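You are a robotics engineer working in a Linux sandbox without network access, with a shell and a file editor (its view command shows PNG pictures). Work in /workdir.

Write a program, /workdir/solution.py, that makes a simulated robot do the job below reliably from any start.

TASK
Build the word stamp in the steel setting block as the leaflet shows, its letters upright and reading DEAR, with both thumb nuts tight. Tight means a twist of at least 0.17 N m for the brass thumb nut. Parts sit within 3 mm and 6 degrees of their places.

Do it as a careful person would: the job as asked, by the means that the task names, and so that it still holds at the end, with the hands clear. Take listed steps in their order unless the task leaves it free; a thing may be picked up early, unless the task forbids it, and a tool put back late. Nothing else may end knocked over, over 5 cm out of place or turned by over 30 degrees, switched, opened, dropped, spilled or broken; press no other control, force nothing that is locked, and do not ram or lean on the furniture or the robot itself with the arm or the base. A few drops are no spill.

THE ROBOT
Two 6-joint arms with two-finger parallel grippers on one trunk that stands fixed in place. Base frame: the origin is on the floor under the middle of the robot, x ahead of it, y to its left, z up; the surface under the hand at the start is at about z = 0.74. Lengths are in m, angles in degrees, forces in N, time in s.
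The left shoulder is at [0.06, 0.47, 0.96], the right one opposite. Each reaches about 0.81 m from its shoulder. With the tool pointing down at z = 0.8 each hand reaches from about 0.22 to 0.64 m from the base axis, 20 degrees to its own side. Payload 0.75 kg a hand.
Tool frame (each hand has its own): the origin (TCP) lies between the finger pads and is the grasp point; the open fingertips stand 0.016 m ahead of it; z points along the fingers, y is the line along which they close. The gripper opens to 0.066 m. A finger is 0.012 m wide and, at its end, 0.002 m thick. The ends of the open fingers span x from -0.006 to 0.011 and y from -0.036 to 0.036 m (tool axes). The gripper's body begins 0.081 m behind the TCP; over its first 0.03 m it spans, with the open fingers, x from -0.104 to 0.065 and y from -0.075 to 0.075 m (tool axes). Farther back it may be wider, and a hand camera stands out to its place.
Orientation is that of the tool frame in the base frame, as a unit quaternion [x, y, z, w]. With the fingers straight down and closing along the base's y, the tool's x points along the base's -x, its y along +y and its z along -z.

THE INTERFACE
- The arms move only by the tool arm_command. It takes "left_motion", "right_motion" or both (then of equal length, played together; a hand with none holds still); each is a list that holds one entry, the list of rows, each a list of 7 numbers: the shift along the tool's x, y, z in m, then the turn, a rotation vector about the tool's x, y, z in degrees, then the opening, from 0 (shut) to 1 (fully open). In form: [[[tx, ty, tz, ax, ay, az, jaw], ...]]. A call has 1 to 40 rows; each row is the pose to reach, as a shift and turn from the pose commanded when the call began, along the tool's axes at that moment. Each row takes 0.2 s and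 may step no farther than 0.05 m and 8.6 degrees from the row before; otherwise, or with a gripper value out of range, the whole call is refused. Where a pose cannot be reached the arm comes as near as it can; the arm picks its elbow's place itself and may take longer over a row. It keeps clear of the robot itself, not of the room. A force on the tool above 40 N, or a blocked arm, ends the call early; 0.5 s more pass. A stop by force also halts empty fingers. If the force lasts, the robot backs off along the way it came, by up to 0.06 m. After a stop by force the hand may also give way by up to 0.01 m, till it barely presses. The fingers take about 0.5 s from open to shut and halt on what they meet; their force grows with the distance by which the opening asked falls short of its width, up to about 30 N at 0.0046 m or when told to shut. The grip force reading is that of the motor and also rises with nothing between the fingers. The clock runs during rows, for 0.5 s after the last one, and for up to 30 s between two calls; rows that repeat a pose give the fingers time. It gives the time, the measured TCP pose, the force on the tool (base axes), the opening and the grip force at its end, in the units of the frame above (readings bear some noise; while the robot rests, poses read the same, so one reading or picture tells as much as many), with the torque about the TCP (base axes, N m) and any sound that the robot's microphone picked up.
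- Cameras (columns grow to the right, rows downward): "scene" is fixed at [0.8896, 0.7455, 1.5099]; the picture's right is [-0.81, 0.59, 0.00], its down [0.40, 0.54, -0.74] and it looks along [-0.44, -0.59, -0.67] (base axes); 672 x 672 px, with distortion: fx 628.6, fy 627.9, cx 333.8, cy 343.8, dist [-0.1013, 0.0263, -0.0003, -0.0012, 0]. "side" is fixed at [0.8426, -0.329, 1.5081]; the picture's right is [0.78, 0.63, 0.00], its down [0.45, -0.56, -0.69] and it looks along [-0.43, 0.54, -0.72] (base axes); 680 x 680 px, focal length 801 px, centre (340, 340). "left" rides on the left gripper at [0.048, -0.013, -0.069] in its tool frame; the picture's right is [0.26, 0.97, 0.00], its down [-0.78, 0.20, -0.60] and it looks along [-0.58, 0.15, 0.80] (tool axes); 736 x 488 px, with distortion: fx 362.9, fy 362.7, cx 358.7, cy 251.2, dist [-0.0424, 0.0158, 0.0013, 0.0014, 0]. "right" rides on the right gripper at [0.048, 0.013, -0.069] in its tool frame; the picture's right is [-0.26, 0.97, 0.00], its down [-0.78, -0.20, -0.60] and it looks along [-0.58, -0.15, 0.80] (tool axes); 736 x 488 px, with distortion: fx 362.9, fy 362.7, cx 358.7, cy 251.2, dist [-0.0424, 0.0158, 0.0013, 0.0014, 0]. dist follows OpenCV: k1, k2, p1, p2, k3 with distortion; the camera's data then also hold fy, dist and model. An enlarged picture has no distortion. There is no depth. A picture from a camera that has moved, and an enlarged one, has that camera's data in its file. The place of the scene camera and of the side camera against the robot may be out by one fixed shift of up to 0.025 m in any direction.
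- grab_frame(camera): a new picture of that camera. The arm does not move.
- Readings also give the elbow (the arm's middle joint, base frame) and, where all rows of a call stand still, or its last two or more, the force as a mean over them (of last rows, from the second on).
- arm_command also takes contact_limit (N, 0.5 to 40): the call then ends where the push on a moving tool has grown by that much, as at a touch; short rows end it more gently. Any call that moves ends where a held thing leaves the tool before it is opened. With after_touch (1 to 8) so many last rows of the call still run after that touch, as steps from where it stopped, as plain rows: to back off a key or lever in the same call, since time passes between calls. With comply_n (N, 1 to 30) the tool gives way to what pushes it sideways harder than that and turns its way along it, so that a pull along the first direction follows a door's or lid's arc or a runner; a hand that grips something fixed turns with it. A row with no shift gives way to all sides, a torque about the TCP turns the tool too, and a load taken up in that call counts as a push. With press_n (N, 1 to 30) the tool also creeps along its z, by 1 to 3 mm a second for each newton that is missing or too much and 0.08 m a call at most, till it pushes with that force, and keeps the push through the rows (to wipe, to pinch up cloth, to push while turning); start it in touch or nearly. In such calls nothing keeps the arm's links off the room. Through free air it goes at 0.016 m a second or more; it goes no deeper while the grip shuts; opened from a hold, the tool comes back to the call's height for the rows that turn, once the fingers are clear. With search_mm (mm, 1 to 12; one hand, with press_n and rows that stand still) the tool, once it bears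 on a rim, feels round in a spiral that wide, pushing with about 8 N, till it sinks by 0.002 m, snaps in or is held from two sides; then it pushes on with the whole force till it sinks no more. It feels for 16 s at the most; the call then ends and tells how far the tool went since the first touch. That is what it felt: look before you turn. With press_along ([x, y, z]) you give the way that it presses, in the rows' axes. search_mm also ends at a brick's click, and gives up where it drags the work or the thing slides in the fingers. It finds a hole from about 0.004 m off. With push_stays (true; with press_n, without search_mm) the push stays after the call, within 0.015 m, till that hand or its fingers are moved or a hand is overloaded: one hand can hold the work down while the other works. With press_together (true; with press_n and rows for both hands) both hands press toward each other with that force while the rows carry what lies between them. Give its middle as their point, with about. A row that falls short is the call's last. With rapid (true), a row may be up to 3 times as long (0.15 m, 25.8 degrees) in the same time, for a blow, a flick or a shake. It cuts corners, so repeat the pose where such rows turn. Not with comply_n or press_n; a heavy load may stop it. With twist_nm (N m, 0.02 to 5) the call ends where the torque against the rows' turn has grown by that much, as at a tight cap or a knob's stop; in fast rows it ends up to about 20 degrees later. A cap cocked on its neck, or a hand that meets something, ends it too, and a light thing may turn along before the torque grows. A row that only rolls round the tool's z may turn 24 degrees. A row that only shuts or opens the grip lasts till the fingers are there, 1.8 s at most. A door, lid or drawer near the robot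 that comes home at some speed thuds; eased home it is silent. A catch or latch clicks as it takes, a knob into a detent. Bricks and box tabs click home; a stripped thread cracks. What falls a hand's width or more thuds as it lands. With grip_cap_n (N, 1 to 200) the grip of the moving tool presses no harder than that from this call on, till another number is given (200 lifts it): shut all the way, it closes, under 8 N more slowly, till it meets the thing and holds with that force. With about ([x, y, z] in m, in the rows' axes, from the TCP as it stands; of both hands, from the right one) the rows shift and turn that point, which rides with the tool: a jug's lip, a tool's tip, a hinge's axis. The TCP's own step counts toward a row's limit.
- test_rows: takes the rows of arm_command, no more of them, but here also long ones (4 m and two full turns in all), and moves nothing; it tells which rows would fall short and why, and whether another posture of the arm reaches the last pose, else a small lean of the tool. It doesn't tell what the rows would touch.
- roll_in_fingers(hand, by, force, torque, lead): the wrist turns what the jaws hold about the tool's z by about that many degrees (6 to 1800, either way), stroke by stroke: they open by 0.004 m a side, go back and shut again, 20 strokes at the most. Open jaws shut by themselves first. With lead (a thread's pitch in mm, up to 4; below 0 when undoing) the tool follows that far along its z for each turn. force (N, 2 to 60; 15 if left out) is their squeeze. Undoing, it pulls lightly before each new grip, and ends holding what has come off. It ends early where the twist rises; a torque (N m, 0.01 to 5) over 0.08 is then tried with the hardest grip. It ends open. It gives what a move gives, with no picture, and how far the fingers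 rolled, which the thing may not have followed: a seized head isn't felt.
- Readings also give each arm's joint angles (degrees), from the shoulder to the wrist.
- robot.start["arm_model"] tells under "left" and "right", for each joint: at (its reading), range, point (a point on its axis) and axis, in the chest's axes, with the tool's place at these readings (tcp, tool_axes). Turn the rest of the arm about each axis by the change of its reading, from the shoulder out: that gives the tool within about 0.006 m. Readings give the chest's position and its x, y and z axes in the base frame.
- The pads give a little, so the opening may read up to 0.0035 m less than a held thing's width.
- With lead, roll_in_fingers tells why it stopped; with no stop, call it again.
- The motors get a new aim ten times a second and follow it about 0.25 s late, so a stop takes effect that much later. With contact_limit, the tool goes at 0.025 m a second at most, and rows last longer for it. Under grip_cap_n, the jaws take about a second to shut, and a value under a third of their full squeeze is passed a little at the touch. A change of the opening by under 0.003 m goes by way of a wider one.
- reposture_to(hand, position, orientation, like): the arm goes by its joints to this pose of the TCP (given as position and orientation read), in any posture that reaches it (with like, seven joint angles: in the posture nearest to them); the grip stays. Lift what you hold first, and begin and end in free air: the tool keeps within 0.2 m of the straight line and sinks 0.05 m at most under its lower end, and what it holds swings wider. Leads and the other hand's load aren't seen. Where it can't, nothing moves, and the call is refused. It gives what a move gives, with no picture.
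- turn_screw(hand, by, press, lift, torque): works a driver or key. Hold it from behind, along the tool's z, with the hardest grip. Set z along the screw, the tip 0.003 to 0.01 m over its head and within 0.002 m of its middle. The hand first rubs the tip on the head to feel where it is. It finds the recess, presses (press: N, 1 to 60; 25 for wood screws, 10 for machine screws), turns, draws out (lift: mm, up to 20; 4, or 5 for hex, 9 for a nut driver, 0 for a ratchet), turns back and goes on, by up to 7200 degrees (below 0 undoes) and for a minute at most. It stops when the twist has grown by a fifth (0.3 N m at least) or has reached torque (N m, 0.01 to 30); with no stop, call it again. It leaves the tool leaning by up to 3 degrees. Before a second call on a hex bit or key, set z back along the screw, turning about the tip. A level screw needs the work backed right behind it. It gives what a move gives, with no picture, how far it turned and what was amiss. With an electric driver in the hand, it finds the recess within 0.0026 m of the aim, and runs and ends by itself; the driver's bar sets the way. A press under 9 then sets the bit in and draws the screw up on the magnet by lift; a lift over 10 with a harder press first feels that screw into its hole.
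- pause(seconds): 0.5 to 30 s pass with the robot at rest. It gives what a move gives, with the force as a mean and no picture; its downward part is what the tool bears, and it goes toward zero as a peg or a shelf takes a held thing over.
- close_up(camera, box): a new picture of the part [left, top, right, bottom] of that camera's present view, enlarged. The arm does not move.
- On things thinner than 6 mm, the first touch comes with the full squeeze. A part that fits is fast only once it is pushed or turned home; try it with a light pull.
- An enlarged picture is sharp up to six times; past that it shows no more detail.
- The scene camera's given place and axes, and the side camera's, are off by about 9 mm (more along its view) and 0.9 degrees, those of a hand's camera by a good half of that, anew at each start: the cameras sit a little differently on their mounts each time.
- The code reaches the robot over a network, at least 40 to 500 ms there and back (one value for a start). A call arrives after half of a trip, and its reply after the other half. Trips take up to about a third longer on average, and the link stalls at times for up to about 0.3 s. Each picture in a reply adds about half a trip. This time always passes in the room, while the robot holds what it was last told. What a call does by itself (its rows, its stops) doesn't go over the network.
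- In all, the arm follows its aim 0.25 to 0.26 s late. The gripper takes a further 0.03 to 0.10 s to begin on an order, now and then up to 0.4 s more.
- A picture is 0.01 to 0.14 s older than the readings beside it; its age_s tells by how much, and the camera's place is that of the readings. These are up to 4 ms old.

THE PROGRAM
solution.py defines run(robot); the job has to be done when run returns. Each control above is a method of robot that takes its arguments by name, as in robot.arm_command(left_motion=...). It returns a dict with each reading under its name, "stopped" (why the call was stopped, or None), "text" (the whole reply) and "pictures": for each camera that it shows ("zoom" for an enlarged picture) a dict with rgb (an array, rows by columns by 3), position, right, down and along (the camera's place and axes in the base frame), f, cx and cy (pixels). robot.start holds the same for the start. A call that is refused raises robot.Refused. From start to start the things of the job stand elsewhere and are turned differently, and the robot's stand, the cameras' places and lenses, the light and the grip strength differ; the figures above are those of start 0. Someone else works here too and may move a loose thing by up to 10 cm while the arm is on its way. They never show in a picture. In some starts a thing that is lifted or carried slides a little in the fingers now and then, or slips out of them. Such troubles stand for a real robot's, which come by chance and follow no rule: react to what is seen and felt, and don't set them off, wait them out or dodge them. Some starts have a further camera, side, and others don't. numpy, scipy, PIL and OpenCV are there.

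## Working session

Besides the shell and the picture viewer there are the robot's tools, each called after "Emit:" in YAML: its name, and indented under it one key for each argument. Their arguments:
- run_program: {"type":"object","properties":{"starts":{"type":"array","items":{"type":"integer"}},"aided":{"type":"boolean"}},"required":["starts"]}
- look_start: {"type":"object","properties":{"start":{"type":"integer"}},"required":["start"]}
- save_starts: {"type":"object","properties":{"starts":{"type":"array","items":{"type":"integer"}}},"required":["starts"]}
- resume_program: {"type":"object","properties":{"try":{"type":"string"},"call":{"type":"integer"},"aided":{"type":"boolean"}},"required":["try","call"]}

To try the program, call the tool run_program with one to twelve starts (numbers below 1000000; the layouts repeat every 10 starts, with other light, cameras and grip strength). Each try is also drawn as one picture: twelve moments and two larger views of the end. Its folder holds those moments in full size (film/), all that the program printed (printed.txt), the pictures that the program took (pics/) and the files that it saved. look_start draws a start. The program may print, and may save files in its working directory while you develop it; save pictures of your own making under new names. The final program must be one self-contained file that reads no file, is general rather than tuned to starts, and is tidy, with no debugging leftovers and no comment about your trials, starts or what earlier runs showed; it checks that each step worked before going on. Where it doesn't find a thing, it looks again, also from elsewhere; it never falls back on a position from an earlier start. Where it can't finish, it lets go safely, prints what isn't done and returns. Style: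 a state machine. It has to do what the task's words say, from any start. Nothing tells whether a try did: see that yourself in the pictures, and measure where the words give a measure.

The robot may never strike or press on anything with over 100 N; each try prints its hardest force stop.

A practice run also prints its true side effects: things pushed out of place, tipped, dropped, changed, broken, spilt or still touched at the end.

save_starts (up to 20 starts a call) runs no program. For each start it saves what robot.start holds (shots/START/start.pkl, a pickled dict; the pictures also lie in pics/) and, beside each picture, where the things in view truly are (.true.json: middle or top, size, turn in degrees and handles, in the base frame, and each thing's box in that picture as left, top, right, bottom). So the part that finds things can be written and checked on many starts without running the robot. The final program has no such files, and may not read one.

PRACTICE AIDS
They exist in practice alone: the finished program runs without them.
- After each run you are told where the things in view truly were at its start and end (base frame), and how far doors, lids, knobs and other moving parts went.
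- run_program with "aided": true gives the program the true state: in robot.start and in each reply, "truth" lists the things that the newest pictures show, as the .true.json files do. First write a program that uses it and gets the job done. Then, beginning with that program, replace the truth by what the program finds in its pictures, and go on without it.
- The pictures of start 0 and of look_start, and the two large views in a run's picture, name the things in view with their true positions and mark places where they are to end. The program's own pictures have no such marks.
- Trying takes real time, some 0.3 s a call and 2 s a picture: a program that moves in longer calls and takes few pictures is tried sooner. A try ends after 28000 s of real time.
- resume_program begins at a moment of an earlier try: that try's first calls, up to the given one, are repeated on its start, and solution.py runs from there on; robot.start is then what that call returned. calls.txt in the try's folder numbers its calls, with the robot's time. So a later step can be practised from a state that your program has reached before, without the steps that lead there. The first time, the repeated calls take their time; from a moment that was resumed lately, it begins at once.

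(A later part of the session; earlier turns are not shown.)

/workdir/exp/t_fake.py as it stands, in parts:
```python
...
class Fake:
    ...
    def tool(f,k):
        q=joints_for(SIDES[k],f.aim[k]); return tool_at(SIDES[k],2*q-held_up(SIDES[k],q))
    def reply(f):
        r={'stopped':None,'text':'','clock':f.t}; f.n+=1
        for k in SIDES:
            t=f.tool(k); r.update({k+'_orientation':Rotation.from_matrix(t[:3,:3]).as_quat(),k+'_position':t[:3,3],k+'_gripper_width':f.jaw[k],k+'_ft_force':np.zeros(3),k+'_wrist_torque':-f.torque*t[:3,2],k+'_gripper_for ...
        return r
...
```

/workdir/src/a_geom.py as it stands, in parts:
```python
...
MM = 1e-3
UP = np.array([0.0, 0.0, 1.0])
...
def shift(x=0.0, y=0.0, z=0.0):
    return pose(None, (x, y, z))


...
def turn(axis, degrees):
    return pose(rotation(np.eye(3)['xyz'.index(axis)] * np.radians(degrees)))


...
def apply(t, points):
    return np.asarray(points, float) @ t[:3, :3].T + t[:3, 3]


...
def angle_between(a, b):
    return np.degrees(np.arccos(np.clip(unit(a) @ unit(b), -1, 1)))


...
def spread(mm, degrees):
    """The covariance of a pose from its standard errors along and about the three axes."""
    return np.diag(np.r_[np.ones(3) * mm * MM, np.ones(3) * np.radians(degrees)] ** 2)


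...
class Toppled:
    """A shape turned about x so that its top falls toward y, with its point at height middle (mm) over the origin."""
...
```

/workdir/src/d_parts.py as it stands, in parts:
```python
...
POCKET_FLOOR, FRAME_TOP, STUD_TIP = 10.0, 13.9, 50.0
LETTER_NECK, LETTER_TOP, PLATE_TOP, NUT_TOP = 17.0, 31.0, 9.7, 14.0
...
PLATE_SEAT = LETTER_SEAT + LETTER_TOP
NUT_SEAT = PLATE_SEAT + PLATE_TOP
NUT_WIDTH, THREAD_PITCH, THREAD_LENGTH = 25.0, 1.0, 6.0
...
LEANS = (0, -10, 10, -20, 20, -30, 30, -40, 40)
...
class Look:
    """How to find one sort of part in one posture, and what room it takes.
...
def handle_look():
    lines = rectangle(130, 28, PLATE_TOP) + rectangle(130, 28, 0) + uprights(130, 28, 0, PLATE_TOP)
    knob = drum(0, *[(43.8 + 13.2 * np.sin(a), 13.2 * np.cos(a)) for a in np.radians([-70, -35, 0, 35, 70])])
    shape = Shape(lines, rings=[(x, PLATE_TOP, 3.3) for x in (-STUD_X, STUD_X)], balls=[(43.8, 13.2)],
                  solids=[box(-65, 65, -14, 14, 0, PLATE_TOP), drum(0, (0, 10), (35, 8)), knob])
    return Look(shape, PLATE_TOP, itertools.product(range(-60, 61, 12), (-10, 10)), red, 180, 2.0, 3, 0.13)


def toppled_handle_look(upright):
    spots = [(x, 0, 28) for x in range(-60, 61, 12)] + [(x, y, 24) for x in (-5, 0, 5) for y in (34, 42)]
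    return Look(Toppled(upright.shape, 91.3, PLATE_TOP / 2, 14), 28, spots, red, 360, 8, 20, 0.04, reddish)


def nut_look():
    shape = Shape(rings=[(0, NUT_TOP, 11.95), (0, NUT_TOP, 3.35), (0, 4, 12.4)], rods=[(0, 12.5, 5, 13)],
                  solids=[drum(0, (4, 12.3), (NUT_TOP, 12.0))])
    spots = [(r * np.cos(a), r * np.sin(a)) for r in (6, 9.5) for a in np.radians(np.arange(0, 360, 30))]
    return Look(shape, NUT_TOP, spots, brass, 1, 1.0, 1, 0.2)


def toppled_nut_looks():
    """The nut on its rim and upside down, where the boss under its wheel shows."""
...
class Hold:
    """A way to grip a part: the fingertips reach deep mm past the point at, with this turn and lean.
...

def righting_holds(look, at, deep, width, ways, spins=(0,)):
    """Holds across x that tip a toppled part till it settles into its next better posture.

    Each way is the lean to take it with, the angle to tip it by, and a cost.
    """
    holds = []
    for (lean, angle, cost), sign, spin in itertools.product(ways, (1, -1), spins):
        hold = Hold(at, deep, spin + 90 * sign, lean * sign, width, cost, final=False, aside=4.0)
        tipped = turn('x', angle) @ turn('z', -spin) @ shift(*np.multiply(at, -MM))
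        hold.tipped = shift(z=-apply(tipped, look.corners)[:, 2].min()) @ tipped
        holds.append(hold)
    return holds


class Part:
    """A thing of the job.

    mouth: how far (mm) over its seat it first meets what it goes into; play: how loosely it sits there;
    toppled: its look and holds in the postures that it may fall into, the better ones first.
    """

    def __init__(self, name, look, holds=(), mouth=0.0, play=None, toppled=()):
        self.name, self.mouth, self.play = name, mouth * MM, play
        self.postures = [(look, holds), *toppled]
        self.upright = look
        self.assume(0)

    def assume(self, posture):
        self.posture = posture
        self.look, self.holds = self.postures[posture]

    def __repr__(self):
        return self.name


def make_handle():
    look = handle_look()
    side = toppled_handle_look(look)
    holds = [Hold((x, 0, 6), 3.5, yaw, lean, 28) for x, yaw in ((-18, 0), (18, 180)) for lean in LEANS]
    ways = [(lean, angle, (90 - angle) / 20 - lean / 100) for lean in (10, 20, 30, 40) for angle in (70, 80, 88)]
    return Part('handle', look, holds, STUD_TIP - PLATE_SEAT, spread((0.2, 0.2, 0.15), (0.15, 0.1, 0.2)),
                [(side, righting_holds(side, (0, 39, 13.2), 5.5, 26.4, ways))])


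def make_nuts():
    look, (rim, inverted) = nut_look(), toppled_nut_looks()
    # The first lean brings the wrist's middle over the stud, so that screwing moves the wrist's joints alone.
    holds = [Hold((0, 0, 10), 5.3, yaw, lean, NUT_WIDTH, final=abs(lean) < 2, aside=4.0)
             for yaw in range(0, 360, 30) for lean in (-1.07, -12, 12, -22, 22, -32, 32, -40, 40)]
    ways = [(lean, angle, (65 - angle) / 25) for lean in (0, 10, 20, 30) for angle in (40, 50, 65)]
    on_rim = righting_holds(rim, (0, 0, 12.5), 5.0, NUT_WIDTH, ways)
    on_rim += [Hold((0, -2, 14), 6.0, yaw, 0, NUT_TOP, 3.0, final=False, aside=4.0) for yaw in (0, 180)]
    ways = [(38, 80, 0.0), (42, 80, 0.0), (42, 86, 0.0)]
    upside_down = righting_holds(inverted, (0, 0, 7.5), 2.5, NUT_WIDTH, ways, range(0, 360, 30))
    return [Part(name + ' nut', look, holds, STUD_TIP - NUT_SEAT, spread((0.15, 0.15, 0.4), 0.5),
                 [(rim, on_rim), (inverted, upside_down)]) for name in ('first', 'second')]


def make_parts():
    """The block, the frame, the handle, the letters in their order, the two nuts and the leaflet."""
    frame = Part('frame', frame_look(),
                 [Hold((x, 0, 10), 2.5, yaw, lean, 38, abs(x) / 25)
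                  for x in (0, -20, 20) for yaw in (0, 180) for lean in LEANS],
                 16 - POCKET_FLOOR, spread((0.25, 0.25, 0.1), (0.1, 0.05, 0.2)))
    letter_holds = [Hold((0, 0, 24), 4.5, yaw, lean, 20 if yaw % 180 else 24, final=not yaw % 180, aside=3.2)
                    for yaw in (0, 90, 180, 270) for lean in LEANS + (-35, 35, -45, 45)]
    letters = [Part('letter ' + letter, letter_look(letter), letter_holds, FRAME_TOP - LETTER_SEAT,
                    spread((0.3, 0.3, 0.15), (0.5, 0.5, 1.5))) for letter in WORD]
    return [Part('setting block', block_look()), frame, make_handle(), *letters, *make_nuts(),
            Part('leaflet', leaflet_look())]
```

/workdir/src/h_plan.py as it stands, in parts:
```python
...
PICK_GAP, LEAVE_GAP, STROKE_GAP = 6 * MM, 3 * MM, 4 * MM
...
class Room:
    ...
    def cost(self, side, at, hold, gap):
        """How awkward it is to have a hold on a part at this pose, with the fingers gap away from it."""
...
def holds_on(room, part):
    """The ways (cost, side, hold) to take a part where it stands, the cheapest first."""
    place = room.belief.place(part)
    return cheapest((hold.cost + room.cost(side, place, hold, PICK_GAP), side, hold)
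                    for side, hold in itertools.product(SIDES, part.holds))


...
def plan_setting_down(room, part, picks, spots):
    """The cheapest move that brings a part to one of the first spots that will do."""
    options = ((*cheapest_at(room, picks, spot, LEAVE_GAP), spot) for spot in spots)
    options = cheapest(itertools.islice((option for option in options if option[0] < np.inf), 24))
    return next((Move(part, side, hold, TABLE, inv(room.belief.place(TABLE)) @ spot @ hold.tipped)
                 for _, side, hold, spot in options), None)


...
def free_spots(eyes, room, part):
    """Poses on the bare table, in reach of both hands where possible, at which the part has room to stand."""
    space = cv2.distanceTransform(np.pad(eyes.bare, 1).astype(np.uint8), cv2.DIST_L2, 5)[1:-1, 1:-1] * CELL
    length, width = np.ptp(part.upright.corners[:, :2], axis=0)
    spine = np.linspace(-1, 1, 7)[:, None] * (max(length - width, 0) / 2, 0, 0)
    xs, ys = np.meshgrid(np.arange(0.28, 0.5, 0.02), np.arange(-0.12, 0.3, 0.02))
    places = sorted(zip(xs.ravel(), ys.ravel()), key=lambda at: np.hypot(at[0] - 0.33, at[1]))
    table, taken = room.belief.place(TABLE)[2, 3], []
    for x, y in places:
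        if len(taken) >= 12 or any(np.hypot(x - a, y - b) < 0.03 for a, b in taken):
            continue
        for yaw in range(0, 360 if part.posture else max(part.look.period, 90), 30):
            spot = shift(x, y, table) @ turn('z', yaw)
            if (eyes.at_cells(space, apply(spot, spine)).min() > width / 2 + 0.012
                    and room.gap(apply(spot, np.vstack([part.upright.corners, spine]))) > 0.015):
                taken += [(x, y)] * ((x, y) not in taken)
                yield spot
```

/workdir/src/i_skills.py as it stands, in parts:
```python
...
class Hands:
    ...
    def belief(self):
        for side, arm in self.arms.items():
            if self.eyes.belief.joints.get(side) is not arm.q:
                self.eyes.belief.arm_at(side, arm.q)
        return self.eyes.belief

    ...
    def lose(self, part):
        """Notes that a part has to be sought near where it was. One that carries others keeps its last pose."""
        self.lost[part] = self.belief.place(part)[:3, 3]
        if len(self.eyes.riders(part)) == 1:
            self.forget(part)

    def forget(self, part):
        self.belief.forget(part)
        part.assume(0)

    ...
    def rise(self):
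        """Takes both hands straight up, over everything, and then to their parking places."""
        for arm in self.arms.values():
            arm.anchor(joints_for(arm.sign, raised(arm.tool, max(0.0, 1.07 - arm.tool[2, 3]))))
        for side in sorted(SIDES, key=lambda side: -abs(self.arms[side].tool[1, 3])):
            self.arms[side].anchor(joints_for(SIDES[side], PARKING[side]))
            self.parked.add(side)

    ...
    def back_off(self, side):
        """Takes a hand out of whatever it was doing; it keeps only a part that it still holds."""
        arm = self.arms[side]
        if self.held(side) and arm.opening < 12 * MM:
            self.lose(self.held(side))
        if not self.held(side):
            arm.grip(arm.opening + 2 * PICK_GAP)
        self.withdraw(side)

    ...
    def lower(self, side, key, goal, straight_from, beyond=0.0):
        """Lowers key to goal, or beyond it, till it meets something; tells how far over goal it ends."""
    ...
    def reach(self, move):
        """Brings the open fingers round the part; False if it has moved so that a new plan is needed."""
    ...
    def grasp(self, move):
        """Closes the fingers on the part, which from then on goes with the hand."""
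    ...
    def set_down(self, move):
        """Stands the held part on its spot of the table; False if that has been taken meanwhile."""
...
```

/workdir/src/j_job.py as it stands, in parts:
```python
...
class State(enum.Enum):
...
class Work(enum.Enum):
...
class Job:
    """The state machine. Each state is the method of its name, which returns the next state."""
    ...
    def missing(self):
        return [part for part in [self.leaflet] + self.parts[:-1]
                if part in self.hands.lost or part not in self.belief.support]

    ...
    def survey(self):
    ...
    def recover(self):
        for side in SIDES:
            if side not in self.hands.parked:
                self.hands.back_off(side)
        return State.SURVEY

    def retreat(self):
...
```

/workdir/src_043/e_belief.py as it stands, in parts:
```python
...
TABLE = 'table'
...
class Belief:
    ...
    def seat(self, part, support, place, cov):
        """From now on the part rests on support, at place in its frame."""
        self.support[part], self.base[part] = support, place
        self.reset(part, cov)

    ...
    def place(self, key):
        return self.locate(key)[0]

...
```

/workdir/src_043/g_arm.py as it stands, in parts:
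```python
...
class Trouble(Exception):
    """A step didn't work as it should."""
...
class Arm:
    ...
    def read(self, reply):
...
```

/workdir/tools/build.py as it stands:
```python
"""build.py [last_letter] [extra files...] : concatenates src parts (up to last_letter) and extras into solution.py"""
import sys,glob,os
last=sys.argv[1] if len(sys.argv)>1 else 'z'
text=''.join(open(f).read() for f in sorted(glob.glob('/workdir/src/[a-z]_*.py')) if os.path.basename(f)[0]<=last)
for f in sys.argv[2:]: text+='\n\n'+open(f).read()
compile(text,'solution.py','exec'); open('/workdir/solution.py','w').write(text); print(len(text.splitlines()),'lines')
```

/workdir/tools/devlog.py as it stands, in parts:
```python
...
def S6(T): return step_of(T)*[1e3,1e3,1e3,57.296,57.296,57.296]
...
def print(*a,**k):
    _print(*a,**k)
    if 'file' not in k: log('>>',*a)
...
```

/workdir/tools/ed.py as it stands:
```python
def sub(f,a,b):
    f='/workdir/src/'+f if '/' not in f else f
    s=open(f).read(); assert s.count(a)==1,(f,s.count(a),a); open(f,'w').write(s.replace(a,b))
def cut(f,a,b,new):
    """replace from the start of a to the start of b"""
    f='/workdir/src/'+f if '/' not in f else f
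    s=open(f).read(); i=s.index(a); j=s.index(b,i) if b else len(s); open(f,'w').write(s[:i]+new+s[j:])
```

```bash
cd /workdir && cat > exp/x_tip.py <<'E'
MOST_TROUBLES=12
def _until(job,part,state,done):
    for _ in range(40):
        try: state=getattr(job,state.name.lower())()
        except Trouble as t:
            print(state.name,t); job.troubles+=1; state=State.RECOVER
            if job.troubles>6: raise
        if state is State.CHOOSE and part not in job.missing() and done(): return
        if state is State.RETREAT: raise Trouble('gave up')
def _topple(job,part,at,deep,width,ways,spins):
    import random
    job.steps=[(part,Work.PLACE)]; job.tries=0
    keep=part.postures[part.posture]; post=part.posture
    part.holds=righting_holds(part.look,at,deep,width,ways,spins)
    for _ in range(3):
        room=job.hands.room([part]); part.posture=1
        spots=list(free_spots(job.eyes,room,part)); part.posture=post; random.Random(int(job.hands.arms['left'].reply['clock']*10)).shuffle(spots)
        picks=holds_on(room,part)
        job.move=next((m for m in (plan_setting_down(room,part,picks,[s]) for s in spots) if m and room.cost(m.side,job.belief.place(TABLE)@m.place,m.hold,LEAVE_GAP)<5),None)
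        print('TOPPLE',part,len(picks),_mv(job.move))
        if job.move is None: part.assume(post); return False
        if job.hands.reach(job.move): break
    job.hands.grasp(job.move); job.hands.set_down(job.move); job.hands.lose(part)
    _until(job,part,State.SURVEY,lambda:True)
    print('  -> posture',part.posture,S6(job.belief.place(part))); return True
def _run(robot):
    job=Job(robot); job.draws=9; job.rise(); job.survey()
    a,b=job.nuts
    def right(p):
        job.steps=[(p,Work.PLACE)]; job.tries=0
        if p.posture: _until(job,p,State.CHOOSE,lambda:p.posture==0)
        print('RIGHTED',p,p.posture,S6(job.belief.place(p)),'tries',job.tries)
    S=range(0,360,30); W=[(-38,-82,0),(-42,-82,0)]
    for scene in range(3):
        try:
            if scene==0: _topple(job,a,(0,0,10),3.5,25,W,S); right(a)
            if scene==1:
                _topple(job,b,(0,0,10),3.5,25,W,S)
                if b.posture==1: _topple(job,b,(0,0,12.5),4,25,[(-20,-60,0),(-30,-60,0)],(0,))
                right(b)
            if scene==2: _topple(job,job.handle,(0,0,43.8),5,26.4,[(-45,-80,0),(-50,-85,0),(-40,-75,.5)],(0,180)); right(job.handle)
        except Trouble as t:
            print('FAILED',scene,t); job.troubles=0; job.recover(); job.survey()
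    job.retreat()
E
python tools/build.py z tools/devlog.py exp/x_tip.py && cat > /tmp/fk.py <<'E'
import sys
s=open('/workdir/exp/t_fake.py').read().split("for n in('pick'")[0]
exec(s)
def _mv(m): return 'None' if m is None else '%s %s lean %.0f -> %.0f %s'%(m.part,m.side,angle_between(m.hold.tool[:3,2],-UP),angle_between((m.place@m.hold.tool)[:3,2],-UP),S6(m.place))
J.rise(); J.survey()
for part in (J.nuts[0],J.handle):
  for post in range(1,len(part.postures)):
    for at in [(.33,0,0),(.33,0,90),(.48,.25,30),(.48,.25,120),(.48,.25,210),(.3,.2,270),(.5,0,0),(.5,0,90),(.5,0,180),(.5,0,270)]:
        for p in J.parts[:-1]: J.belief.forget(p)
        part.assume(post); J.belief.seat(part,TABLE,shift(*at[:2])@turn('z',at[2]),spread(.1,.1)); room=J.hands.room([part]); t0=time.time()
        picks=holds_on(room,part); m=plan_setting_down(room,part,picks,free_spots(J.eyes,room,part))
        print(post,at,len(picks),'%.1f'%(picks[0][0] if picks else 0),_mv(m),'%.1f'%(room.cost(m.side,J.belief.place(TABLE)@m.place,m.hold,.003) if m else 0),'t %.1f'%(time.time()-t0))
E
python /tmp/fk.py 0
```

```text
2454 lines
1 (0.33, 0, 0) 40 0.0 first nut left lean 20 -> 20 [311.97   0.     3.21  31.3   31.3   85.99] 0.5 t 0.5
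1 (0.33, 0, 90) 40 0.0 first nut right lean 20 -> 20 [320.     8.03   3.21  40.     0.     0.  ] 0.5 t 0.4
1 (0.48, 0.25, 30) 0 0.0 None 0.0 t 0.1
1 (0.48, 0.25, 120) 0 0.0 None 0.0 t 0.1
1 (0.48, 0.25, 210) 0 0.0 None 0.0 t 0.1
1 (0.3, 0.2, 270) 8 0.0 first nut left lean 0 -> 0 [320.   0.   0.   0.   0.   0.] 0.0 t 0.1
1 (0.5, 0, 0) 6 1.1 first nut left lean 30 -> 20 [310.42   0.     3.83  39.04  39.04  83.72] 0.5 t 0.2
1 (0.5, 0, 90) 6 1.1 first nut right lean 30 -> 20 [320.     9.58   3.83  50.     0.     0.  ] 0.5 t 0.2
1 (0.5, 0, 180) 6 1.1 first nut right lean 30 -> 20 [320.     9.58   3.83  50.     0.     0.  ] 0.5 t 0.2
1 (0.5, 0, 270) 0 0.0 None 0.0 t 0.0
2 (0.33, 0, 0) 42 2.6 first nut right lean 38 -> 42 [320.     7.39  12.31  26.67 -99.54 118.62] 3.1 t 0.7
2 (0.33, 0, 90) 42 2.6 first nut right lean 38 -> 42 [320.     7.39  12.31  46.96  81.33 -96.92] 3.1 t 0.6
2 (0.48, 0.25, 30) 3 3.3 first nut left lean 38 -> 42 [313.6   -3.69  12.31 -57.13  57.13 -24.92] 3.1 t 0.2
2 (0.48, 0.25, 120) 3 3.3 first nut left lean 38 -> 42 [313.6   -3.69  12.31   0.    83.22  49.59] 3.1 t 0.2
2 (0.48, 0.25, 210) 3 3.3 first nut left lean 38 -> 42 [313.6   -3.69  12.31  72.86  72.86 118.62] 3.1 t 0.2
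2 (0.3, 0.2, 270) 7 2.6 first nut left lean 42 -> 38 [ 313.6    -3.69   12.31  -99.54  -26.67 -118.62] 2.6 t 0.3
2 (0.5, 0, 0) 32 2.6 first nut right lean 38 -> 42 [320.     7.39  12.31  46.96  81.33 -96.92] 3.1 t 0.6
2 (0.5, 0, 90) 32 2.6 first nut right lean 42 -> 38 [320.     7.39  12.31  80.     0.     0.  ] 2.6 t 0.4
2 (0.5, 0, 180) 32 2.6 first nut right lean 38 -> 42 [320.     7.39  12.31  72.07 -41.61  49.59] 3.1 t 0.6
2 (0.5, 0, 270) 32 2.6 first nut right lean 38 -> 42 [320.     7.39  12.31  46.96 -81.33  96.92] 3.1 t 0.7
1 (0.33, 0, 0) 21 0.1 handle left lean 30 -> 40 [320.81   0.47   4.82  41.38  71.68 102.37] 2.0 t 0.5
1 (0.33, 0, 90) 12 0.1 handle right lean 20 -> 50 [320.    -0.93   4.82  70.     0.     0.  ] 4.2 t 0.2
1 (0.48, 0.25, 30) 0 0.0 None 0.0 t 0.1
1 (0.48, 0.25, 120) 0 0.0 None 0.0 t 0.1
1 (0.48, 0.25, 210) 6 3.7 handle left lean 10 -> 60 [320.47   0.81   4.82  23.62  88.17 125.92] 5.4 t 0.2
1 (0.3, 0.2, 270) 0 0.0 None 0.0 t 0.1
1 (0.5, 0, 0) 15 0.4 handle left lean 30 -> 40 [320.81   0.47   4.82  41.38  71.68 102.37] 2.0 t 0.4
1 (0.5, 0, 90) 30 0.4 handle right lean 30 -> 40 [320.47  -0.81   4.82  68.31  18.3   26.14] 2.0 t 0.6
1 (0.5, 0, 180) 15 0.4 handle right lean 30 -> 40 [320.47  -0.81   4.82  68.31  18.3   26.14] 2.0 t 0.4
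1 (0.5, 0, 270) 0 0.0 None 0.0 t 0.0
```

```bash
cd /workdir && cat > /tmp/e.py <<'E'
exec(open('/workdir/tools/ed.py').read())
cut('d_parts.py','def toppled_handle_look','def nut_look','''def toppled_handle_look(upright):
    spots = [(x, -23.6, 28) for x in range(-60, 61, 12)] + [(x, y, 24) for x in (-5, 0, 5) for y in (10, 18)]
    return Look(Toppled(upright.shape, 91.3, 28.5, 13.5), 28, spots, red, 360, 8, 20, 0.04, reddish)


''')
cut('d_parts.py','def righting_holds','class Part:','''def righting_holds(look, at, deep, width, ways, spins=(0,)):
    """Holds across x that tip a toppled part till it settles into its next better posture.

    Each way is the lean to take it with, the angle to tip it by, and a cost.
    """
    holds = []
    for (lean, angle, cost), sign, spin in itertools.product(ways, (1, -1), spins):
        hold = Hold(at, deep, spin + 90 * sign, lean * sign, width, cost, final=False, aside=4.0)
        tipped = turn('x', angle) @ turn('z', -spin) @ shift(*np.multiply(at, -MM))
        hold.tipped = shift(z=-apply(tipped, look.corners)[:, 2].min()) @ tipped
        holds.append(hold)
    return holds


def fetching_holds(at, deep, width, yaws):
    """Holds that only bring a toppled part from where it can't be righted to where it can."""
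    return [Hold(at, deep, yaw, lean, width, 10.0, final=False, aside=4.0) for yaw in yaws for lean in LEANS]


''')
cut('d_parts.py','def make_handle','def make_parts','''def make_handle():
    look = handle_look()
    holds = [Hold((x, 0, 6), 3.5, yaw, lean, 28) for x, yaw in ((-18, 0), (18, 180)) for lean in LEANS]
    side, knob = toppled_handle_look(look), ((0, 15.3, 13.2), 5.5, 26.4)
    ways = [(lean, angle, (90 - angle) / 20) for lean in (10, 20, 30, 40) for angle in (70, 80, 88)]
    on_side = righting_holds(side, *knob, ways) + fetching_holds(*knob, (90, 270))
    for x in (-26, 26):
        on_side += fetching_holds((x, -23.6, 20), 8.0, PLATE_TOP, (0, 180))
    return Part('handle', look, holds, STUD_TIP - PLATE_SEAT, spread((0.2, 0.2, 0.15), (0.15, 0.1, 0.2)),
                [(side, on_side)])


def make_nuts():
    look, (rim, inverted), yaws = nut_look(), toppled_nut_looks(), range(0, 360, 30)
    # The first lean brings the wrist's middle over the stud, so that screwing moves the wrist's joints alone.
    holds = [Hold((0, 0, 10), 5.3, yaw, lean, NUT_WIDTH, final=abs(lean) < 2, aside=4.0)
             for yaw in yaws for lean in (-1.07, -12, 12, -22, 22, -32, 32, -40, 40)]
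    wheel = (0, 0, 12.5), 5.0, NUT_WIDTH
    ways = [(lean, angle, (65 - angle) / 25) for lean in (0, 10, 20, 30, 40) for angle in (40, 50, 65)]
    on_rim = (righting_holds(rim, *wheel, ways) + fetching_holds(*wheel, (90, 270))
              + fetching_holds((0, -2, 13), 5.0, NUT_TOP, (0, 180)))
    wheel = (0, 0, 7.5), 2.5, NUT_WIDTH
    ways = [(38, 80, 0.0), (42, 80, 0.0), (42, 86, 0.0)]
    upside_down = righting_holds(inverted, *wheel, ways, yaws) + fetching_holds(*wheel, yaws)
    return [Part(name + ' nut', look, holds, STUD_TIP - NUT_SEAT, spread((0.15, 0.15, 0.4), 0.5),
                 [(rim, on_rim), (inverted, upside_down)]) for name in ('first', 'second')]


''')
sub('d_parts.py',"        self.upright = look\n","")
sub('h_plan.py','''    length, width = np.ptp(part.upright.corners[:, :2], axis=0)
''','''    corners = np.vstack([look.corners for look, _ in part.postures[:part.posture + 1]])
    length, width = np.ptp(corners[:, :2], axis=0)
''')
sub('h_plan.py','np.vstack([part.upright.corners, spine])','np.vstack([corners, spine])')
sub('i_skills.py','arm.opening < 12 * MM','arm.opening < 6 * MM')
E
python /tmp/e.py; python /tmp/fk.py 0
```

```text
1 (0.33, 0, 0) 82 0.0 first nut left lean 20 -> 20 [311.97   0.     3.21  31.3   31.3   85.99] 0.5 t 0.6
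1 (0.33, 0, 90) 84 0.0 first nut right lean 20 -> 20 [320.     8.03   3.21  40.     0.     0.  ] 0.5 t 0.5
1 (0.48, 0.25, 30) 0 0.0 None 0.0 t 0.2
1 (0.48, 0.25, 120) 0 0.0 None 0.0 t 0.2
1 (0.48, 0.25, 210) 0 0.0 None 0.0 t 0.2
1 (0.3, 0.2, 270) 20 0.0 first nut left lean 0 -> 40 [313.04  -4.02   3.21  24.01  41.59 114.27] 2.8 t 0.2
1 (0.5, 0, 0) 20 1.1 first nut left lean 30 -> 20 [310.42   0.     3.83  39.04  39.04  83.72] 0.5 t 0.3
1 (0.5, 0, 90) 22 1.1 first nut right lean 30 -> 20 [320.     9.58   3.83  50.     0.     0.  ] 0.5 t 0.3
1 (0.5, 0, 180) 20 1.1 first nut right lean 30 -> 20 [320.     9.58   3.83  50.     0.     0.  ] 0.5 t 0.3
1 (0.5, 0, 270) 10 11.1 first nut left lean 30 -> 30 [320.   0.   0.   0.   0.   0.] 1.1 t 0.2
2 (0.33, 0, 0) 162 2.6 first nut right lean 38 -> 42 [320.     7.39  12.31  26.67 -99.54 118.62] 3.1 t 1.0
2 (0.33, 0, 90) 162 2.6 first nut right lean 38 -> 42 [320.     7.39  12.31  46.96  81.33 -96.92] 3.1 t 0.9
2 (0.48, 0.25, 30) 4 3.3 first nut left lean 38 -> 42 [313.6   -3.69  12.31 -57.13  57.13 -24.92] 3.1 t 0.4
2 (0.48, 0.25, 120) 4 3.3 first nut left lean 38 -> 42 [313.6   -3.69  12.31   0.    83.22  49.59] 3.1 t 0.4
2 (0.48, 0.25, 210) 4 3.3 first nut left lean 38 -> 42 [313.6   -3.69  12.31  72.86  72.86 118.62] 3.1 t 0.4
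2 (0.3, 0.2, 270) 42 2.6 first nut left lean 42 -> 38 [ 313.6    -3.69   12.31  -99.54  -26.67 -118.62] 2.6 t 0.3
2 (0.5, 0, 0) 62 2.6 first nut right lean 38 -> 42 [320.     7.39  12.31  46.96  81.33 -96.92] 3.1 t 0.6
2 (0.5, 0, 90) 62 2.6 first nut right lean 42 -> 38 [320.     7.39  12.31  80.     0.     0.  ] 2.6 t 0.6
2 (0.5, 0, 180) 62 2.6 first nut right lean 38 -> 42 [320.     7.39  12.31  72.07 -41.61  49.59] 3.1 t 0.4
2 (0.5, 0, 270) 62 2.6 first nut right lean 38 -> 42 [320.     7.39  12.31  46.96 -81.33  96.92] 3.1 t 0.6
1 (0.33, 0, 0) 84 0.2 handle left lean 30 -> 40 [313.79  -3.59  27.02  41.38  71.68 102.37] 2.0 t 0.4
1 (0.33, 0, 90) 80 0.2 handle right lean 30 -> 40 [316.41   6.21  27.02  68.31  18.3   26.14] 2.0 t 0.3
1 (0.48, 0.25, 30) 3 12.0 handle left lean 30 -> 30 [ 320.    0.    0.   -0.   -0. -150.] 1.1 t 0.3
1 (0.48, 0.25, 120) 1 39.8 handle left lean 20 -> 20 [320.   0.   0.   0.   0. 180.] 0.5 t 0.2
1 (0.48, 0.25, 210) 0 0.0 None 0.0 t 0.2
1 (0.3, 0.2, 270) 35 10.0 handle left lean 0 -> 0 [320.   0.   0.   0.   0.   0.] 0.0 t 0.2
1 (0.5, 0, 0) 30 0.6 handle left lean 30 -> 40 [313.79  -3.59  27.02  41.38  71.68 102.37] 2.0 t 0.3
1 (0.5, 0, 90) 32 1.2 handle right lean 30 -> 40 [320.     7.17  27.02  70.     0.     0.  ] 2.0 t 0.4
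1 (0.5, 0, 180) 30 0.6 handle right lean 30 -> 40 [320.     7.17  27.02  70.     0.     0.  ] 2.0 t 0.3
1 (0.5, 0, 270) 24 10.1 handle right lean 10 -> 10 [320.   0.   0.   0.   0.   0.] 0.1 t 0.2
```

```bash
cd /workdir && sed -i 's/arm.opening < 6 \* MM/arm.opening < 4 * MM/' src/i_skills.py && python tools/build.py z tools/devlog.py exp/x_tip.py
```

```text
2464 lines
```

Emit:
run_program:
  starts: [150,153,156,147,148,122]

```text
start 150: the program ran to its end; ended at 422 s after 111 calls; force stops 0; side effects: none; picture: runs/044_start150/film.png
truly, at the start (base frame, m): steel setting block middle [0.481, 0.105, 0.748], turned -102.0 degrees; letter frame middle [0.368, 0.1, 0.765], turned 87.0 degrees; letter block middle [0.478, 0.227, 0.756], turned -171.0 degrees; letter block middle [0.331, -0.166, 0.756], turned -86.0 degrees; letter block middle [0.314, 0.216, 0.756], turned 6.0 degrees; letter block middle [0.297, -0.02, 0.756], turned -150.0 degrees; red stamp handle middle [0.493, -0.062, 0.768], turned 17.0 degrees; brass thumb nut middle [0.442, -0.136, 0.747], turned -88.0 degrees; brass thumb nut middle [0.289, 0.085, 0.747], turned -176.0 degrees; stamp leaflet middle [0.39, 0.479, 0.873], turned -90.0 degrees; teal cipher disc middle [0.39, -0.205, 0.746], turned 12.0 degrees; white end cap middle [0.315, -0.215, 0.75], turned 90.0 degrees; ink pad lid middle [0.571, 0.31, 0.743], turned to 178.0 degrees (shut 0.0, open 178.0); used-up tape core middle [0.545, 0.22, 0.749], turned 90.0 degrees; yellow cipher disc middle [0.47, -0.205, 0.746], turned 137.0 degrees; pencil middle [0.621, -0.039, 0.827], turned 91.0 degrees
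truly, at the end (base frame, m): steel setting block middle [0.481, 0.105, 0.748], turned -102.0 degrees; letter frame middle [0.368, 0.1, 0.765], turned 87.0 degrees; letter block middle [0.478, 0.227, 0.756], turned -171.0 degrees; letter block middle [0.331, -0.166, 0.756], turned -86.0 degrees; letter block middle [0.314, 0.216, 0.756], turned 6.0 degrees; letter block middle [0.297, -0.02, 0.756], turned -150.0 degrees; red stamp handle middle [0.493, -0.062, 0.768], turned 17.0 degrees; brass thumb nut middle [0.345, -0.005, 0.747], turned -75.0 degrees; brass thumb nut middle [0.289, 0.085, 0.747], turned -176.0 degrees; stamp leaflet middle [0.39, 0.479, 0.873], turned -90.0 degrees; steel knurled nut middle [0.312, -0.29, 0.747], turned 90.0 degrees; maple bridge middle [0.33, -0.405, 0.745], turned -87.0 degrees; white end cap middle [0.315, -0.215, 0.75], turned 90.0 degrees; red cipher disc middle [0.39, -0.285, 0.746], turned -176.0 degrees; green iron foot middle [0.435, -0.405, 0.81], turned -90.0 degrees; teal cipher disc middle [0.39, -0.205, 0.746], turned 12.0 degrees
truly, parts that move: ink pad lid turns from 0 (shut) to 178 (open) degrees: 178 at the start, 178 to 178 on the way, 178 at the end
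TOPPLE first nut 18 first nut right hold [  2.7   -4.67  21.97 120.    42.  ] -> table [ 315.05  -71.42   11.62  -59.05  102.27 -135.85]
  -> posture 1 [ 321.36  -78.47  739.58    0.     -0.02 -153.13]
RIGHTED first nut 0 [346.01  -5.71 739.39  -0.    -0.01  -0.  ] tries 1
TOPPLE second nut 7 second nut right hold [  0.   -10.85  17.39 -90.    38.  ] -> table [ 270.1  -100.     11.62  -63.35   63.35  -72.88]
FAILED 1 the second nut is not where it was
TOPPLE handle 12 handle right hold [-0.   -4.01 54.8  90.   40.  ] -> table [ 400.    -37.69   13.52   -0.   -109.58  142.8 ]
FAILED 2 the handle is not where it was

start 153: the program ran to its end; ended at 345 s after 122 calls; force stops 0; side effects: none; picture: runs/044_start153/film.png
truly, at the start (base frame, m): steel setting block middle [0.485, 0.052, 0.748], turned -107.0 degrees; letter frame middle [0.391, 0.09, 0.765], turned -86.0 degrees; letter block middle [0.406, -0.097, 0.756], turned 71.0 degrees; letter block middle [0.438, 0.228, 0.756], turned -71.0 degrees; letter block middle [0.301, 0.188, 0.756], turned -160.0 degrees; letter block middle [0.491, 0.183, 0.756], turned 106.0 degrees; red stamp handle middle [0.309, 0.091, 0.768], turned 79.0 degrees; brass thumb nut middle [0.356, -0.07, 0.747], turned 106.0 degrees; brass thumb nut middle [0.351, -0.132, 0.747], turned 167.0 degrees; used-up tape core middle [0.545, 0.22, 0.749], turned 90.0 degrees; white end cap middle [0.315, -0.215, 0.75], turned 90.0 degrees; teal cipher disc middle [0.39, -0.205, 0.746], turned 12.0 degrees; ink pad lid middle [0.571, 0.31, 0.743], turned to 178.0 degrees (shut 0.0, open 178.0); yellow cipher disc middle [0.47, -0.205, 0.746], turned 137.0 degrees; stamp leaflet middle [0.387, 0.502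, 0.873], turned -90.0 degrees; steel knurled nut middle [0.312, -0.29, 0.747], turned 90.0 degrees
truly, at the end (base frame, m): steel setting block middle [0.485, 0.052, 0.748], turned -107.0 degrees; letter frame middle [0.391, 0.09, 0.765], turned -86.0 degrees; letter block middle [0.406, -0.097, 0.756], turned 71.0 degrees; letter block middle [0.438, 0.228, 0.756], turned -71.0 degrees; letter block middle [0.301, 0.188, 0.756], turned -160.0 degrees; letter block middle [0.491, 0.183, 0.756], turned 106.0 degrees; red stamp handle middle [0.309, 0.091, 0.768], turned 79.0 degrees; brass thumb nut middle [0.386, -0.034, 0.747], turned 71.0 degrees; brass thumb nut middle [0.347, 0.026, 0.747], turned 105.0 degrees; steel knurled nut middle [0.312, -0.29, 0.747], turned 90.0 degrees; maple bridge middle [0.33, -0.405, 0.745], turned -87.0 degrees; stamp leaflet middle [0.387, 0.502, 0.873], turned -90.0 degrees; white end cap middle [0.315, -0.215, 0.75], turned 90.0 degrees; red cipher disc middle [0.39, -0.285, 0.746], turned -176.0 degrees; green iron foot middle [0.435, -0.405, 0.81], turned -90.0 degrees; teal cipher disc middle [0.39, -0.205, 0.746], turned 12.0 degrees
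truly, parts that move: ink pad lid turns from 0 (shut) to 178 (open) degrees: 178 at the start, 178 to 178 on the way, 178 at the end
TOPPLE first nut 32 first nut left hold [ -5.42   9.39  17.39 120.    38.  ] -> table [449.9  160.    11.62  83.23 -48.05 -95.75]
  -> posture 1 [441.38 157.19 739.47   0.     0.    88.55]
RIGHTED first nut 0 [345.38  27.66 739.44   0.    -0.01  -0.  ] tries 1
TOPPLE second nut 20 second nut right hold [  9.39  -5.42  17.39 -30.    38.  ] -> table [368.58 -24.95  11.62 -41.   -71.01   0.  ]
  -> posture 1 [359.67 -17.07 739.58  -0.01  -0.01  59.77]
TOPPLE second nut 4 second nut right hold [-0.   -2.54 24.89 90.   30.  ] -> table [ 274.59 -129.38    4.33  -58.57   15.69  -27.18]
FAILED 1 the right arm was stopped: stopped in row 9 (right hand): the held thing left the tool; the commanded pose is now the measured one
TOPPLE handle 2 None
RIGHTED handle 0 [308.12  92.8  739.47  -0.01  -0.02  78.82] tries 0

start 156: the program ran to its end; ended at 895 s after 288 calls; force stops 0; side effects: none; picture: runs/044_start156/film.png
truly, at the start (base frame, m): steel setting block middle [0.474, 0.08, 0.748], turned -65.0 degrees; letter frame middle [0.367, 0.163, 0.765], turned -89.0 degrees; letter block middle [0.318, -0.09, 0.756], turned 80.0 degrees; letter block middle [0.312, 0.153, 0.756], turned -144.0 degrees; letter block middle [0.311, 0.249, 0.756], turned -99.0 degrees; letter block middle [0.501, 0.249, 0.756], turned -115.0 degrees; red stamp handle middle [0.292, 0.038, 0.768], turned -107.0 degrees; brass thumb nut middle [0.368, -0.029, 0.747], turned 172.0 degrees; brass thumb nut middle [0.318, -0.164, 0.747], turned -78.0 degrees; white end cap middle [0.315, -0.215, 0.75], turned 90.0 degrees;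 teal cipher disc middle [0.39, -0.205, 0.746], turned 12.0 degrees; steel knurled nut middle [0.312, -0.29, 0.747], turned 90.0 degrees; red cipher disc middle [0.39, -0.285, 0.746], turned -176.0 degrees; yellow cipher disc middle [0.47, -0.205, 0.746], turned 137.0 degrees; purple cipher disc middle [0.47, -0.285, 0.746], turned -82.0 degrees; pencil middle [0.621, -0.04, 0.827], turned 91.0 degrees
truly, at the end (base frame, m): steel setting block middle [0.474, 0.08, 0.748], turned -65.0 degrees; letter frame middle [0.367, 0.163, 0.765], turned -89.0 degrees; letter block middle [0.318, -0.09, 0.756], turned 80.0 degrees; letter block middle [0.312, 0.153, 0.756], turned -144.0 degrees; letter block middle [0.311, 0.249, 0.756], turned -99.0 degrees; letter block middle [0.501, 0.249, 0.756], turned -115.0 degrees; red stamp handle middle [0.29, 0.043, 0.768], turned -107.0 degrees; brass thumb nut middle [0.322, -0.036, 0.747], turned 72.0 degrees; brass thumb nut middle [0.352, 0.01, 0.747], turned 14.0 degrees; steel knurled nut middle [0.312, -0.29, 0.747], turned 90.0 degrees; maple bridge middle [0.33, -0.405, 0.745], turned -87.0 degrees; stamp leaflet middle [0.387, 0.502, 0.873], turned -90.0 degrees; white end cap middle [0.315, -0.215, 0.75], turned 90.0 degrees; red cipher disc middle [0.39, -0.285, 0.746], turned -176.0 degrees; green iron foot middle [0.435, -0.405, 0.81], turned -90.0 degrees; teal cipher disc middle [0.39, -0.205, 0.746], turned 12.0 degrees
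TOPPLE first nut 21 first nut right hold [  9.39  -5.42  17.39 -30.    38.  ] -> table [420.    49.9   11.62  48.05 -83.23  95.75]
  -> posture 1 [421.55  44.86 739.54   0.     0.   177.68]
RIGHTED first nut 0 [322.99 -30.78 739.45  -0.    -0.01  -0.01] tries 1
TOPPLE second nut 33 second nut left hold [ -5.42   9.39  17.39 120.    38.  ] -> table [331.42  15.05  11.62  23.19  86.54  72.88]
  -> posture 1 [346.08  12.74 739.11  -0.     0.   -63.75]
TOPPLE second nut 4 second nut right hold [  0.    -7.86  22.41 -90.    20.  ] -> table [ 390.63  -74.59    4.33  -35.69   61.82 -107.07]
  -> posture 2 [402.9  -77.24 739.16   0.     0.    -0.  ]
PICK the second nut is not where it was
PICK the second nut is not where it was
PICK the second nut is not where it was
PICK the second nut is not where it was
PICK the second nut is not where it was
PICK the second nut is not where it was
RIGHTED second nut 0 [351.99  16.37 739.32   0.    -0.     0.  ] tries 9
TOPPLE handle 0 None
RIGHTED handle 0 [290.36  48.83 739.36   0.17   0.17  73.61] tries 0

start 147: the program ran to its end; ended at 651 s after 207 calls; force stops 0; side effects: none; picture: runs/044_start147/film.png
truly, at the start (base frame, m): steel setting block middle [0.484, 0.0, 0.748], turned 73.0 degrees; letter frame middle [0.376, -0.013, 0.765], turned -85.0 degrees; letter block middle [0.367, -0.132, 0.756], turned 178.0 degrees; letter block middle [0.457, 0.168, 0.756], turned -2.0 degrees; letter block middle [0.357, 0.22, 0.756], turned 70.0 degrees; letter block middle [0.32, 0.022, 0.756], turned -90.0 degrees; red stamp handle middle [0.298, 0.152, 0.768], turned 98.0 degrees; brass thumb nut middle [0.374, 0.097, 0.747], turned -16.0 degrees; brass thumb nut middle [0.293, -0.093, 0.747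], turned 112.0 degrees; white end cap middle [0.315, -0.215, 0.75], turned 90.0 degrees; teal cipher disc middle [0.39, -0.205, 0.746], turned 12.0 degrees; yellow cipher disc middle [0.47, -0.205, 0.746], turned 137.0 degrees; steel knurled nut middle [0.312, -0.29, 0.747], turned 90.0 degrees; red cipher disc middle [0.39, -0.285, 0.746], turned -176.0 degrees; pencil middle [0.621, -0.04, 0.827], turned 91.0 degrees; purple cipher disc middle [0.47, -0.285, 0.746], turned -82.0 degrees
truly, at the end (base frame, m): steel setting block middle [0.484, 0.0, 0.748], turned 73.0 degrees; letter frame middle [0.376, -0.013, 0.765], turned -85.0 degrees; letter block middle [0.367, -0.132, 0.756], turned 178.0 degrees; letter block middle [0.457, 0.168, 0.756], turned -2.0 degrees; letter block middle [0.357, 0.22, 0.756], turned 70.0 degrees; letter block middle [0.32, 0.022, 0.756], turned -90.0 degrees; red stamp handle middle [0.319, -0.103, 0.754], turned -91.0 degrees; brass thumb nut middle [0.281, -0.005, 0.747], turned 73.0 degrees; brass thumb nut middle [0.348, -0.06, 0.752], turned 179.0 degrees; stamp leaflet middle [0.379, 0.492, 0.873], turned -93.0 degrees; steel knurled nut middle [0.312, -0.29, 0.747], turned 90.0 degrees; maple bridge middle [0.33, -0.405, 0.745], turned -87.0 degrees; white end cap middle [0.315, -0.215, 0.75], turned 90.0 degrees; red cipher disc middle [0.39, -0.285, 0.746], turned -176.0 degrees; green iron foot middle [0.435, -0.405, 0.81], turned -90.0 degrees; teal cipher disc middle [0.39, -0.205, 0.746], turned 12.0 degrees
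truly, parts that move: ink pad lid turns from 0 (shut) to 178 (open) degrees: 178 at the start, 178 to 178 on the way, 178 at the end
TOPPLE first nut 5 first nut right hold [  -9.39   -5.42   17.39 -150.     38.  ] -> table [ 424.95  -91.42   11.62   74.49   74.49 -117.05]
  -> posture 1 [416.66 -93.29 739.46  -0.    -0.02 145.92]
RIGHTED first nut 0 [282.51  -3.64 739.48   0.    -0.    -0.  ] tries 1
TOPPLE second nut 14 second nut right hold [  0.   -10.85  17.39 -90.    38.  ] -> table [ 320.    -50.1    11.62   -0.   -118.09  135.85]
  -> posture 1 [323.66 -57.44 739.53   0.     0.01 179.08]
TOPPLE second nut 7 second nut right hold [-0.   -2.54 24.89 90.   30.  ] -> table [ 310.63 -114.59    4.33  -35.69   61.82 -107.07]
FAILED 1 the right arm was stopped: stopped in row 9 (right hand): the held thing left the tool; the commanded pose is now the measured one
TOPPLE handle 5 handle left hold [  0.   -10.13  49.66 -90.    40.  ] -> table [257.69 200.    13.52 -58.11  58.11 -75.73]
  -> posture 1 [285.76 201.18 738.89   0.1   -0.04 -90.25]
CHOOSE there is no way to get at the handle
CHOOSE there is no way to get at the handle
CHOOSE there is no way to get at the handle
CHOOSE there is no way to get at the handle
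CHOOSE there is no way to get at the handle
CHOOSE there is no way to get at the handle
CHOOSE there is no way to get at the handle
FAILED 2 there is no way to get at the handle

start 148: the program ran to its end; ended at 696 s after 235 calls; force stops 0; side effects: none; picture: runs/044_start148/film.png
truly, at the start (base frame, m): steel setting block middle [0.426, 0.14, 0.748], turned -123.0 degrees; letter frame middle [0.292, -0.003, 0.765], turned -77.0 degrees; letter block middle [0.395, 0.329, 0.756], turned 22.0 degrees; letter block middle [0.503, 0.303, 0.756], turned -89.0 degrees; letter block middle [0.32, 0.335, 0.756], turned -1.0 degrees; letter block middle [0.418, 0.258, 0.756], turned 48.0 degrees; red stamp handle middle [0.299, 0.215, 0.768], turned -84.0 degrees; brass thumb nut middle [0.412, 0.015, 0.747], turned -77.0 degrees; brass thumb nut middle [0.517, -0.003, 0.747], turned 36.0 degrees; white end cap middle [0.315, -0.115, 0.75], turned 90.0 degrees; stamp leaflet middle [0.367, 0.595, 0.873], turned -91.0 degrees; teal cipher disc middle [0.39, -0.105, 0.746], turned 12.0 degrees; steel knurled nut middle [0.312, -0.19, 0.747], turned 90.0 degrees; yellow cipher disc middle [0.47, -0.105, 0.746], turned 137.0 degrees; red cipher disc middle [0.39, -0.185, 0.746], turned -176.0 degrees; purple cipher disc middle [0.47, -0.185, 0.746], turned -82.0 degrees
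truly, at the end (base frame, m): steel setting block middle [0.426, 0.14, 0.748], turned -123.0 degrees; letter frame middle [0.292, -0.003, 0.765], turned -77.0 degrees; letter block middle [0.395, 0.329, 0.756], turned 22.0 degrees; letter block middle [0.503, 0.303, 0.756], turned -89.0 degrees; letter block middle [0.32, 0.335, 0.756], turned -1.0 degrees; letter block middle [0.418, 0.258, 0.756], turned 48.0 degrees; red stamp handle middle [0.47, 0.034, 0.754], turned -122.0 degrees; brass thumb nut middle [0.359, -0.01, 0.747], turned -106.0 degrees; brass thumb nut middle [0.337, 0.042, 0.747], turned 17.0 degrees; maple bridge middle [0.33, -0.305, 0.745], turned -87.0 degrees; brass post middle [0.472, -0.441, 0.799], turned 90.0 degrees; steel knurled nut middle [0.312, -0.19, 0.747], turned 90.0 degrees; green iron foot middle [0.435, -0.305, 0.81], turned -90.0 degrees; white cipher disc middle [0.39, -0.455, 0.746], turned -129.0 degrees; brass post middle [0.472, -0.489, 0.799], turned 90.0 degrees; stamp leaflet middle [0.367, 0.595, 0.873], turned -91.0 degrees
truly, parts that move: ink pad lid turns from 0 (shut) to 178 (open) degrees: 178 at the start, 178 to 178 on the way, 178 at the end
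TOPPLE first nut 17 first nut right hold [  5.42  -9.39  17.39 -60.    38.  ] -> table [ 435.05  -11.42   11.62  -59.05  102.27 -135.85]
  -> posture 1 [ 443.82  -16.1   739.14    0.     -0.   -150.73]
RIGHTED first nut 0 [361.76  -8.37 739.25  -0.01  -0.   163.19] tries 1
TOPPLE second nut 13 second nut right hold [  -5.42   -9.39   17.39 -120.     38.  ] -> table [395.05  28.58  11.62   0.    96.11 -95.75]
  -> posture 1 [399.24  21.92 739.33  -0.    -0.    27.07]
TOPPLE second nut 4 second nut right hold [  0.    -9.46  20.89 -90.    30.  ] -> table [350.83  40.     4.33 -46.72 -46.72  80.93]
  -> posture 0 [339.1   43.94 739.26   0.    -0.01   0.  ]
RIGHTED second nut 0 [339.1   43.94 739.26   0.    -0.01   0.  ] tries 0
TOPPLE handle 5 handle left hold [  0.   -10.13  49.66 -90.    40.  ] -> table [496.64  18.85  13.52 -67.63 -39.04  50.88]
  -> posture 1 [471.42  36.06 739.16   0.02   0.05  57.86]
CHOOSE there is no way to get at the handle
CHOOSE there is no way to get at the handle
CHOOSE there is no way to get at the handle
CHOOSE there is no way to get at the handle
CHOOSE there is no way to get at the handle
CHOOSE there is no way to get at the handle
CHOOSE there is no way to get at the handle
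FAILED 2 there is no way to get at the handle

start 122: the program ran to its end; ended at 791 s after 251 calls; force stops 0; side effects: none; picture: runs/044_start122/film.png
truly, at the start (base frame, m): steel setting block middle [0.479, 0.066, 0.748], turned -94.0 degrees; letter frame middle [0.399, 0.099, 0.765], turned -82.0 degrees; letter block middle [0.457, -0.047, 0.756], turned -80.0 degrees; letter block middle [0.48, 0.241, 0.756], turned 49.0 degrees; letter block middle [0.394, 0.221, 0.756], turned 143.0 degrees; letter block middle [0.457, 0.192, 0.756], turned 176.0 degrees; red stamp handle middle [0.315, 0.123, 0.768], turned -101.0 degrees; brass thumb nut middle [0.394, -0.058, 0.747], turned -11.0 degrees; brass thumb nut middle [0.388, -0.124, 0.747], turned -10.0 degrees; teal cipher disc middle [0.39, -0.205, 0.746], turned 12.0 degrees; white end cap middle [0.315, -0.215, 0.75], turned 90.0 degrees; yellow cipher disc middle [0.47, -0.205, 0.746], turned 137.0 degrees; stamp leaflet middle [0.367, 0.493, 0.873], turned -88.0 degrees; pencil middle [0.621, -0.04, 0.827], turned 91.0 degrees; colored pencil middle [0.621, -0.031, 0.826], turned 90.0 degrees; colored pencil middle [0.621, -0.023, 0.827], turned 89.0 degrees
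truly, at the end (base frame, m): steel setting block middle [0.479, 0.066, 0.748], turned -94.0 degrees; letter frame middle [0.399, 0.099, 0.765], turned -82.0 degrees; letter block middle [0.457, -0.047, 0.756], turned -80.0 degrees; letter block middle [0.48, 0.241, 0.756], turned 49.0 degrees; letter block middle [0.394, 0.221, 0.756], turned 143.0 degrees; letter block middle [0.457, 0.192, 0.756], turned 176.0 degrees; red stamp handle middle [0.427, -0.13, 0.754], turned -151.0 degrees; brass thumb nut middle [0.319, -0.007, 0.747], turned -104.0 degrees; brass thumb nut middle [0.381, -0.074, 0.747], turned 46.0 degrees; stamp leaflet middle [0.367, 0.493, 0.873], turned -88.0 degrees; steel knurled nut middle [0.312, -0.29, 0.747], turned 90.0 degrees; maple bridge middle [0.33, -0.405, 0.745], turned -87.0 degrees; white end cap middle [0.315, -0.215, 0.75], turned 90.0 degrees; red cipher disc middle [0.39, -0.285, 0.746], turned -176.0 degrees; green iron foot middle [0.435, -0.405, 0.81], turned -90.0 degrees; teal cipher disc middle [0.393, -0.211, 0.746], turned 9.0 degrees
truly, parts that move: ink pad lid turns from 0 (shut) to 178 (open) degrees: 178 at the start, 178 to 178 on the way, 178 at the end
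TOPPLE first nut 23 first nut right hold [  5.42  -9.39  17.39 -60.    38.  ] -> table [428.58 -75.05  11.62 -23.19 -86.54  72.88]
  -> posture 1 [428.56 -87.8  739.59  -0.    -0.   124.72]
PICK the first nut is not where it was
RIGHTED first nut 0 [320.58  -9.31 739.52   0.    -0.01  -0.01] tries 2
TOPPLE second nut 31 second nut right hold [  -5.42   -9.39   17.39 -120.     38.  ] -> table [368.58 -84.95  11.62 -86.54 -23.19  72.88]
  -> posture 1 [358.57 -80.37 739.45   0.     0.    60.3 ]
TOPPLE second nut 4 second nut right hold [  0.    -9.46  20.89 -90.    30.  ] -> table [389.38 -85.41   4.33 -54.22 -31.3   54.22]
  -> posture 2 [381.91 -76.35 739.41   0.    -0.     0.01]
PICK the second nut is not where it was
PICK the second nut is not where it was
PICK the second nut is not where it was
PICK the second nut is not where it was
PICK the second nut is not where it was
PICK the second nut is not where it was
FAILED 1 the second nut is not where it was
TOPPLE handle 5 handle left hold [  0.   -10.13  49.66 -90.    40.  ] -> table [ 441.15 -156.64   13.52  -73.18  -19.61   25.55]
  -> posture 1 [ 427.44 -132.56  739.15    0.04    0.01   29.11]
CHOOSE there is no way to get at the handle
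CHOOSE there is no way to get at the handle
CHOOSE there is no way to get at the handle
CHOOSE there is no way to get at the handle
CHOOSE there is no way to get at the handle
CHOOSE there is no way to get at the handle
CHOOSE there is no way to get at the handle
FAILED 2 there is no way to get at the handle
```

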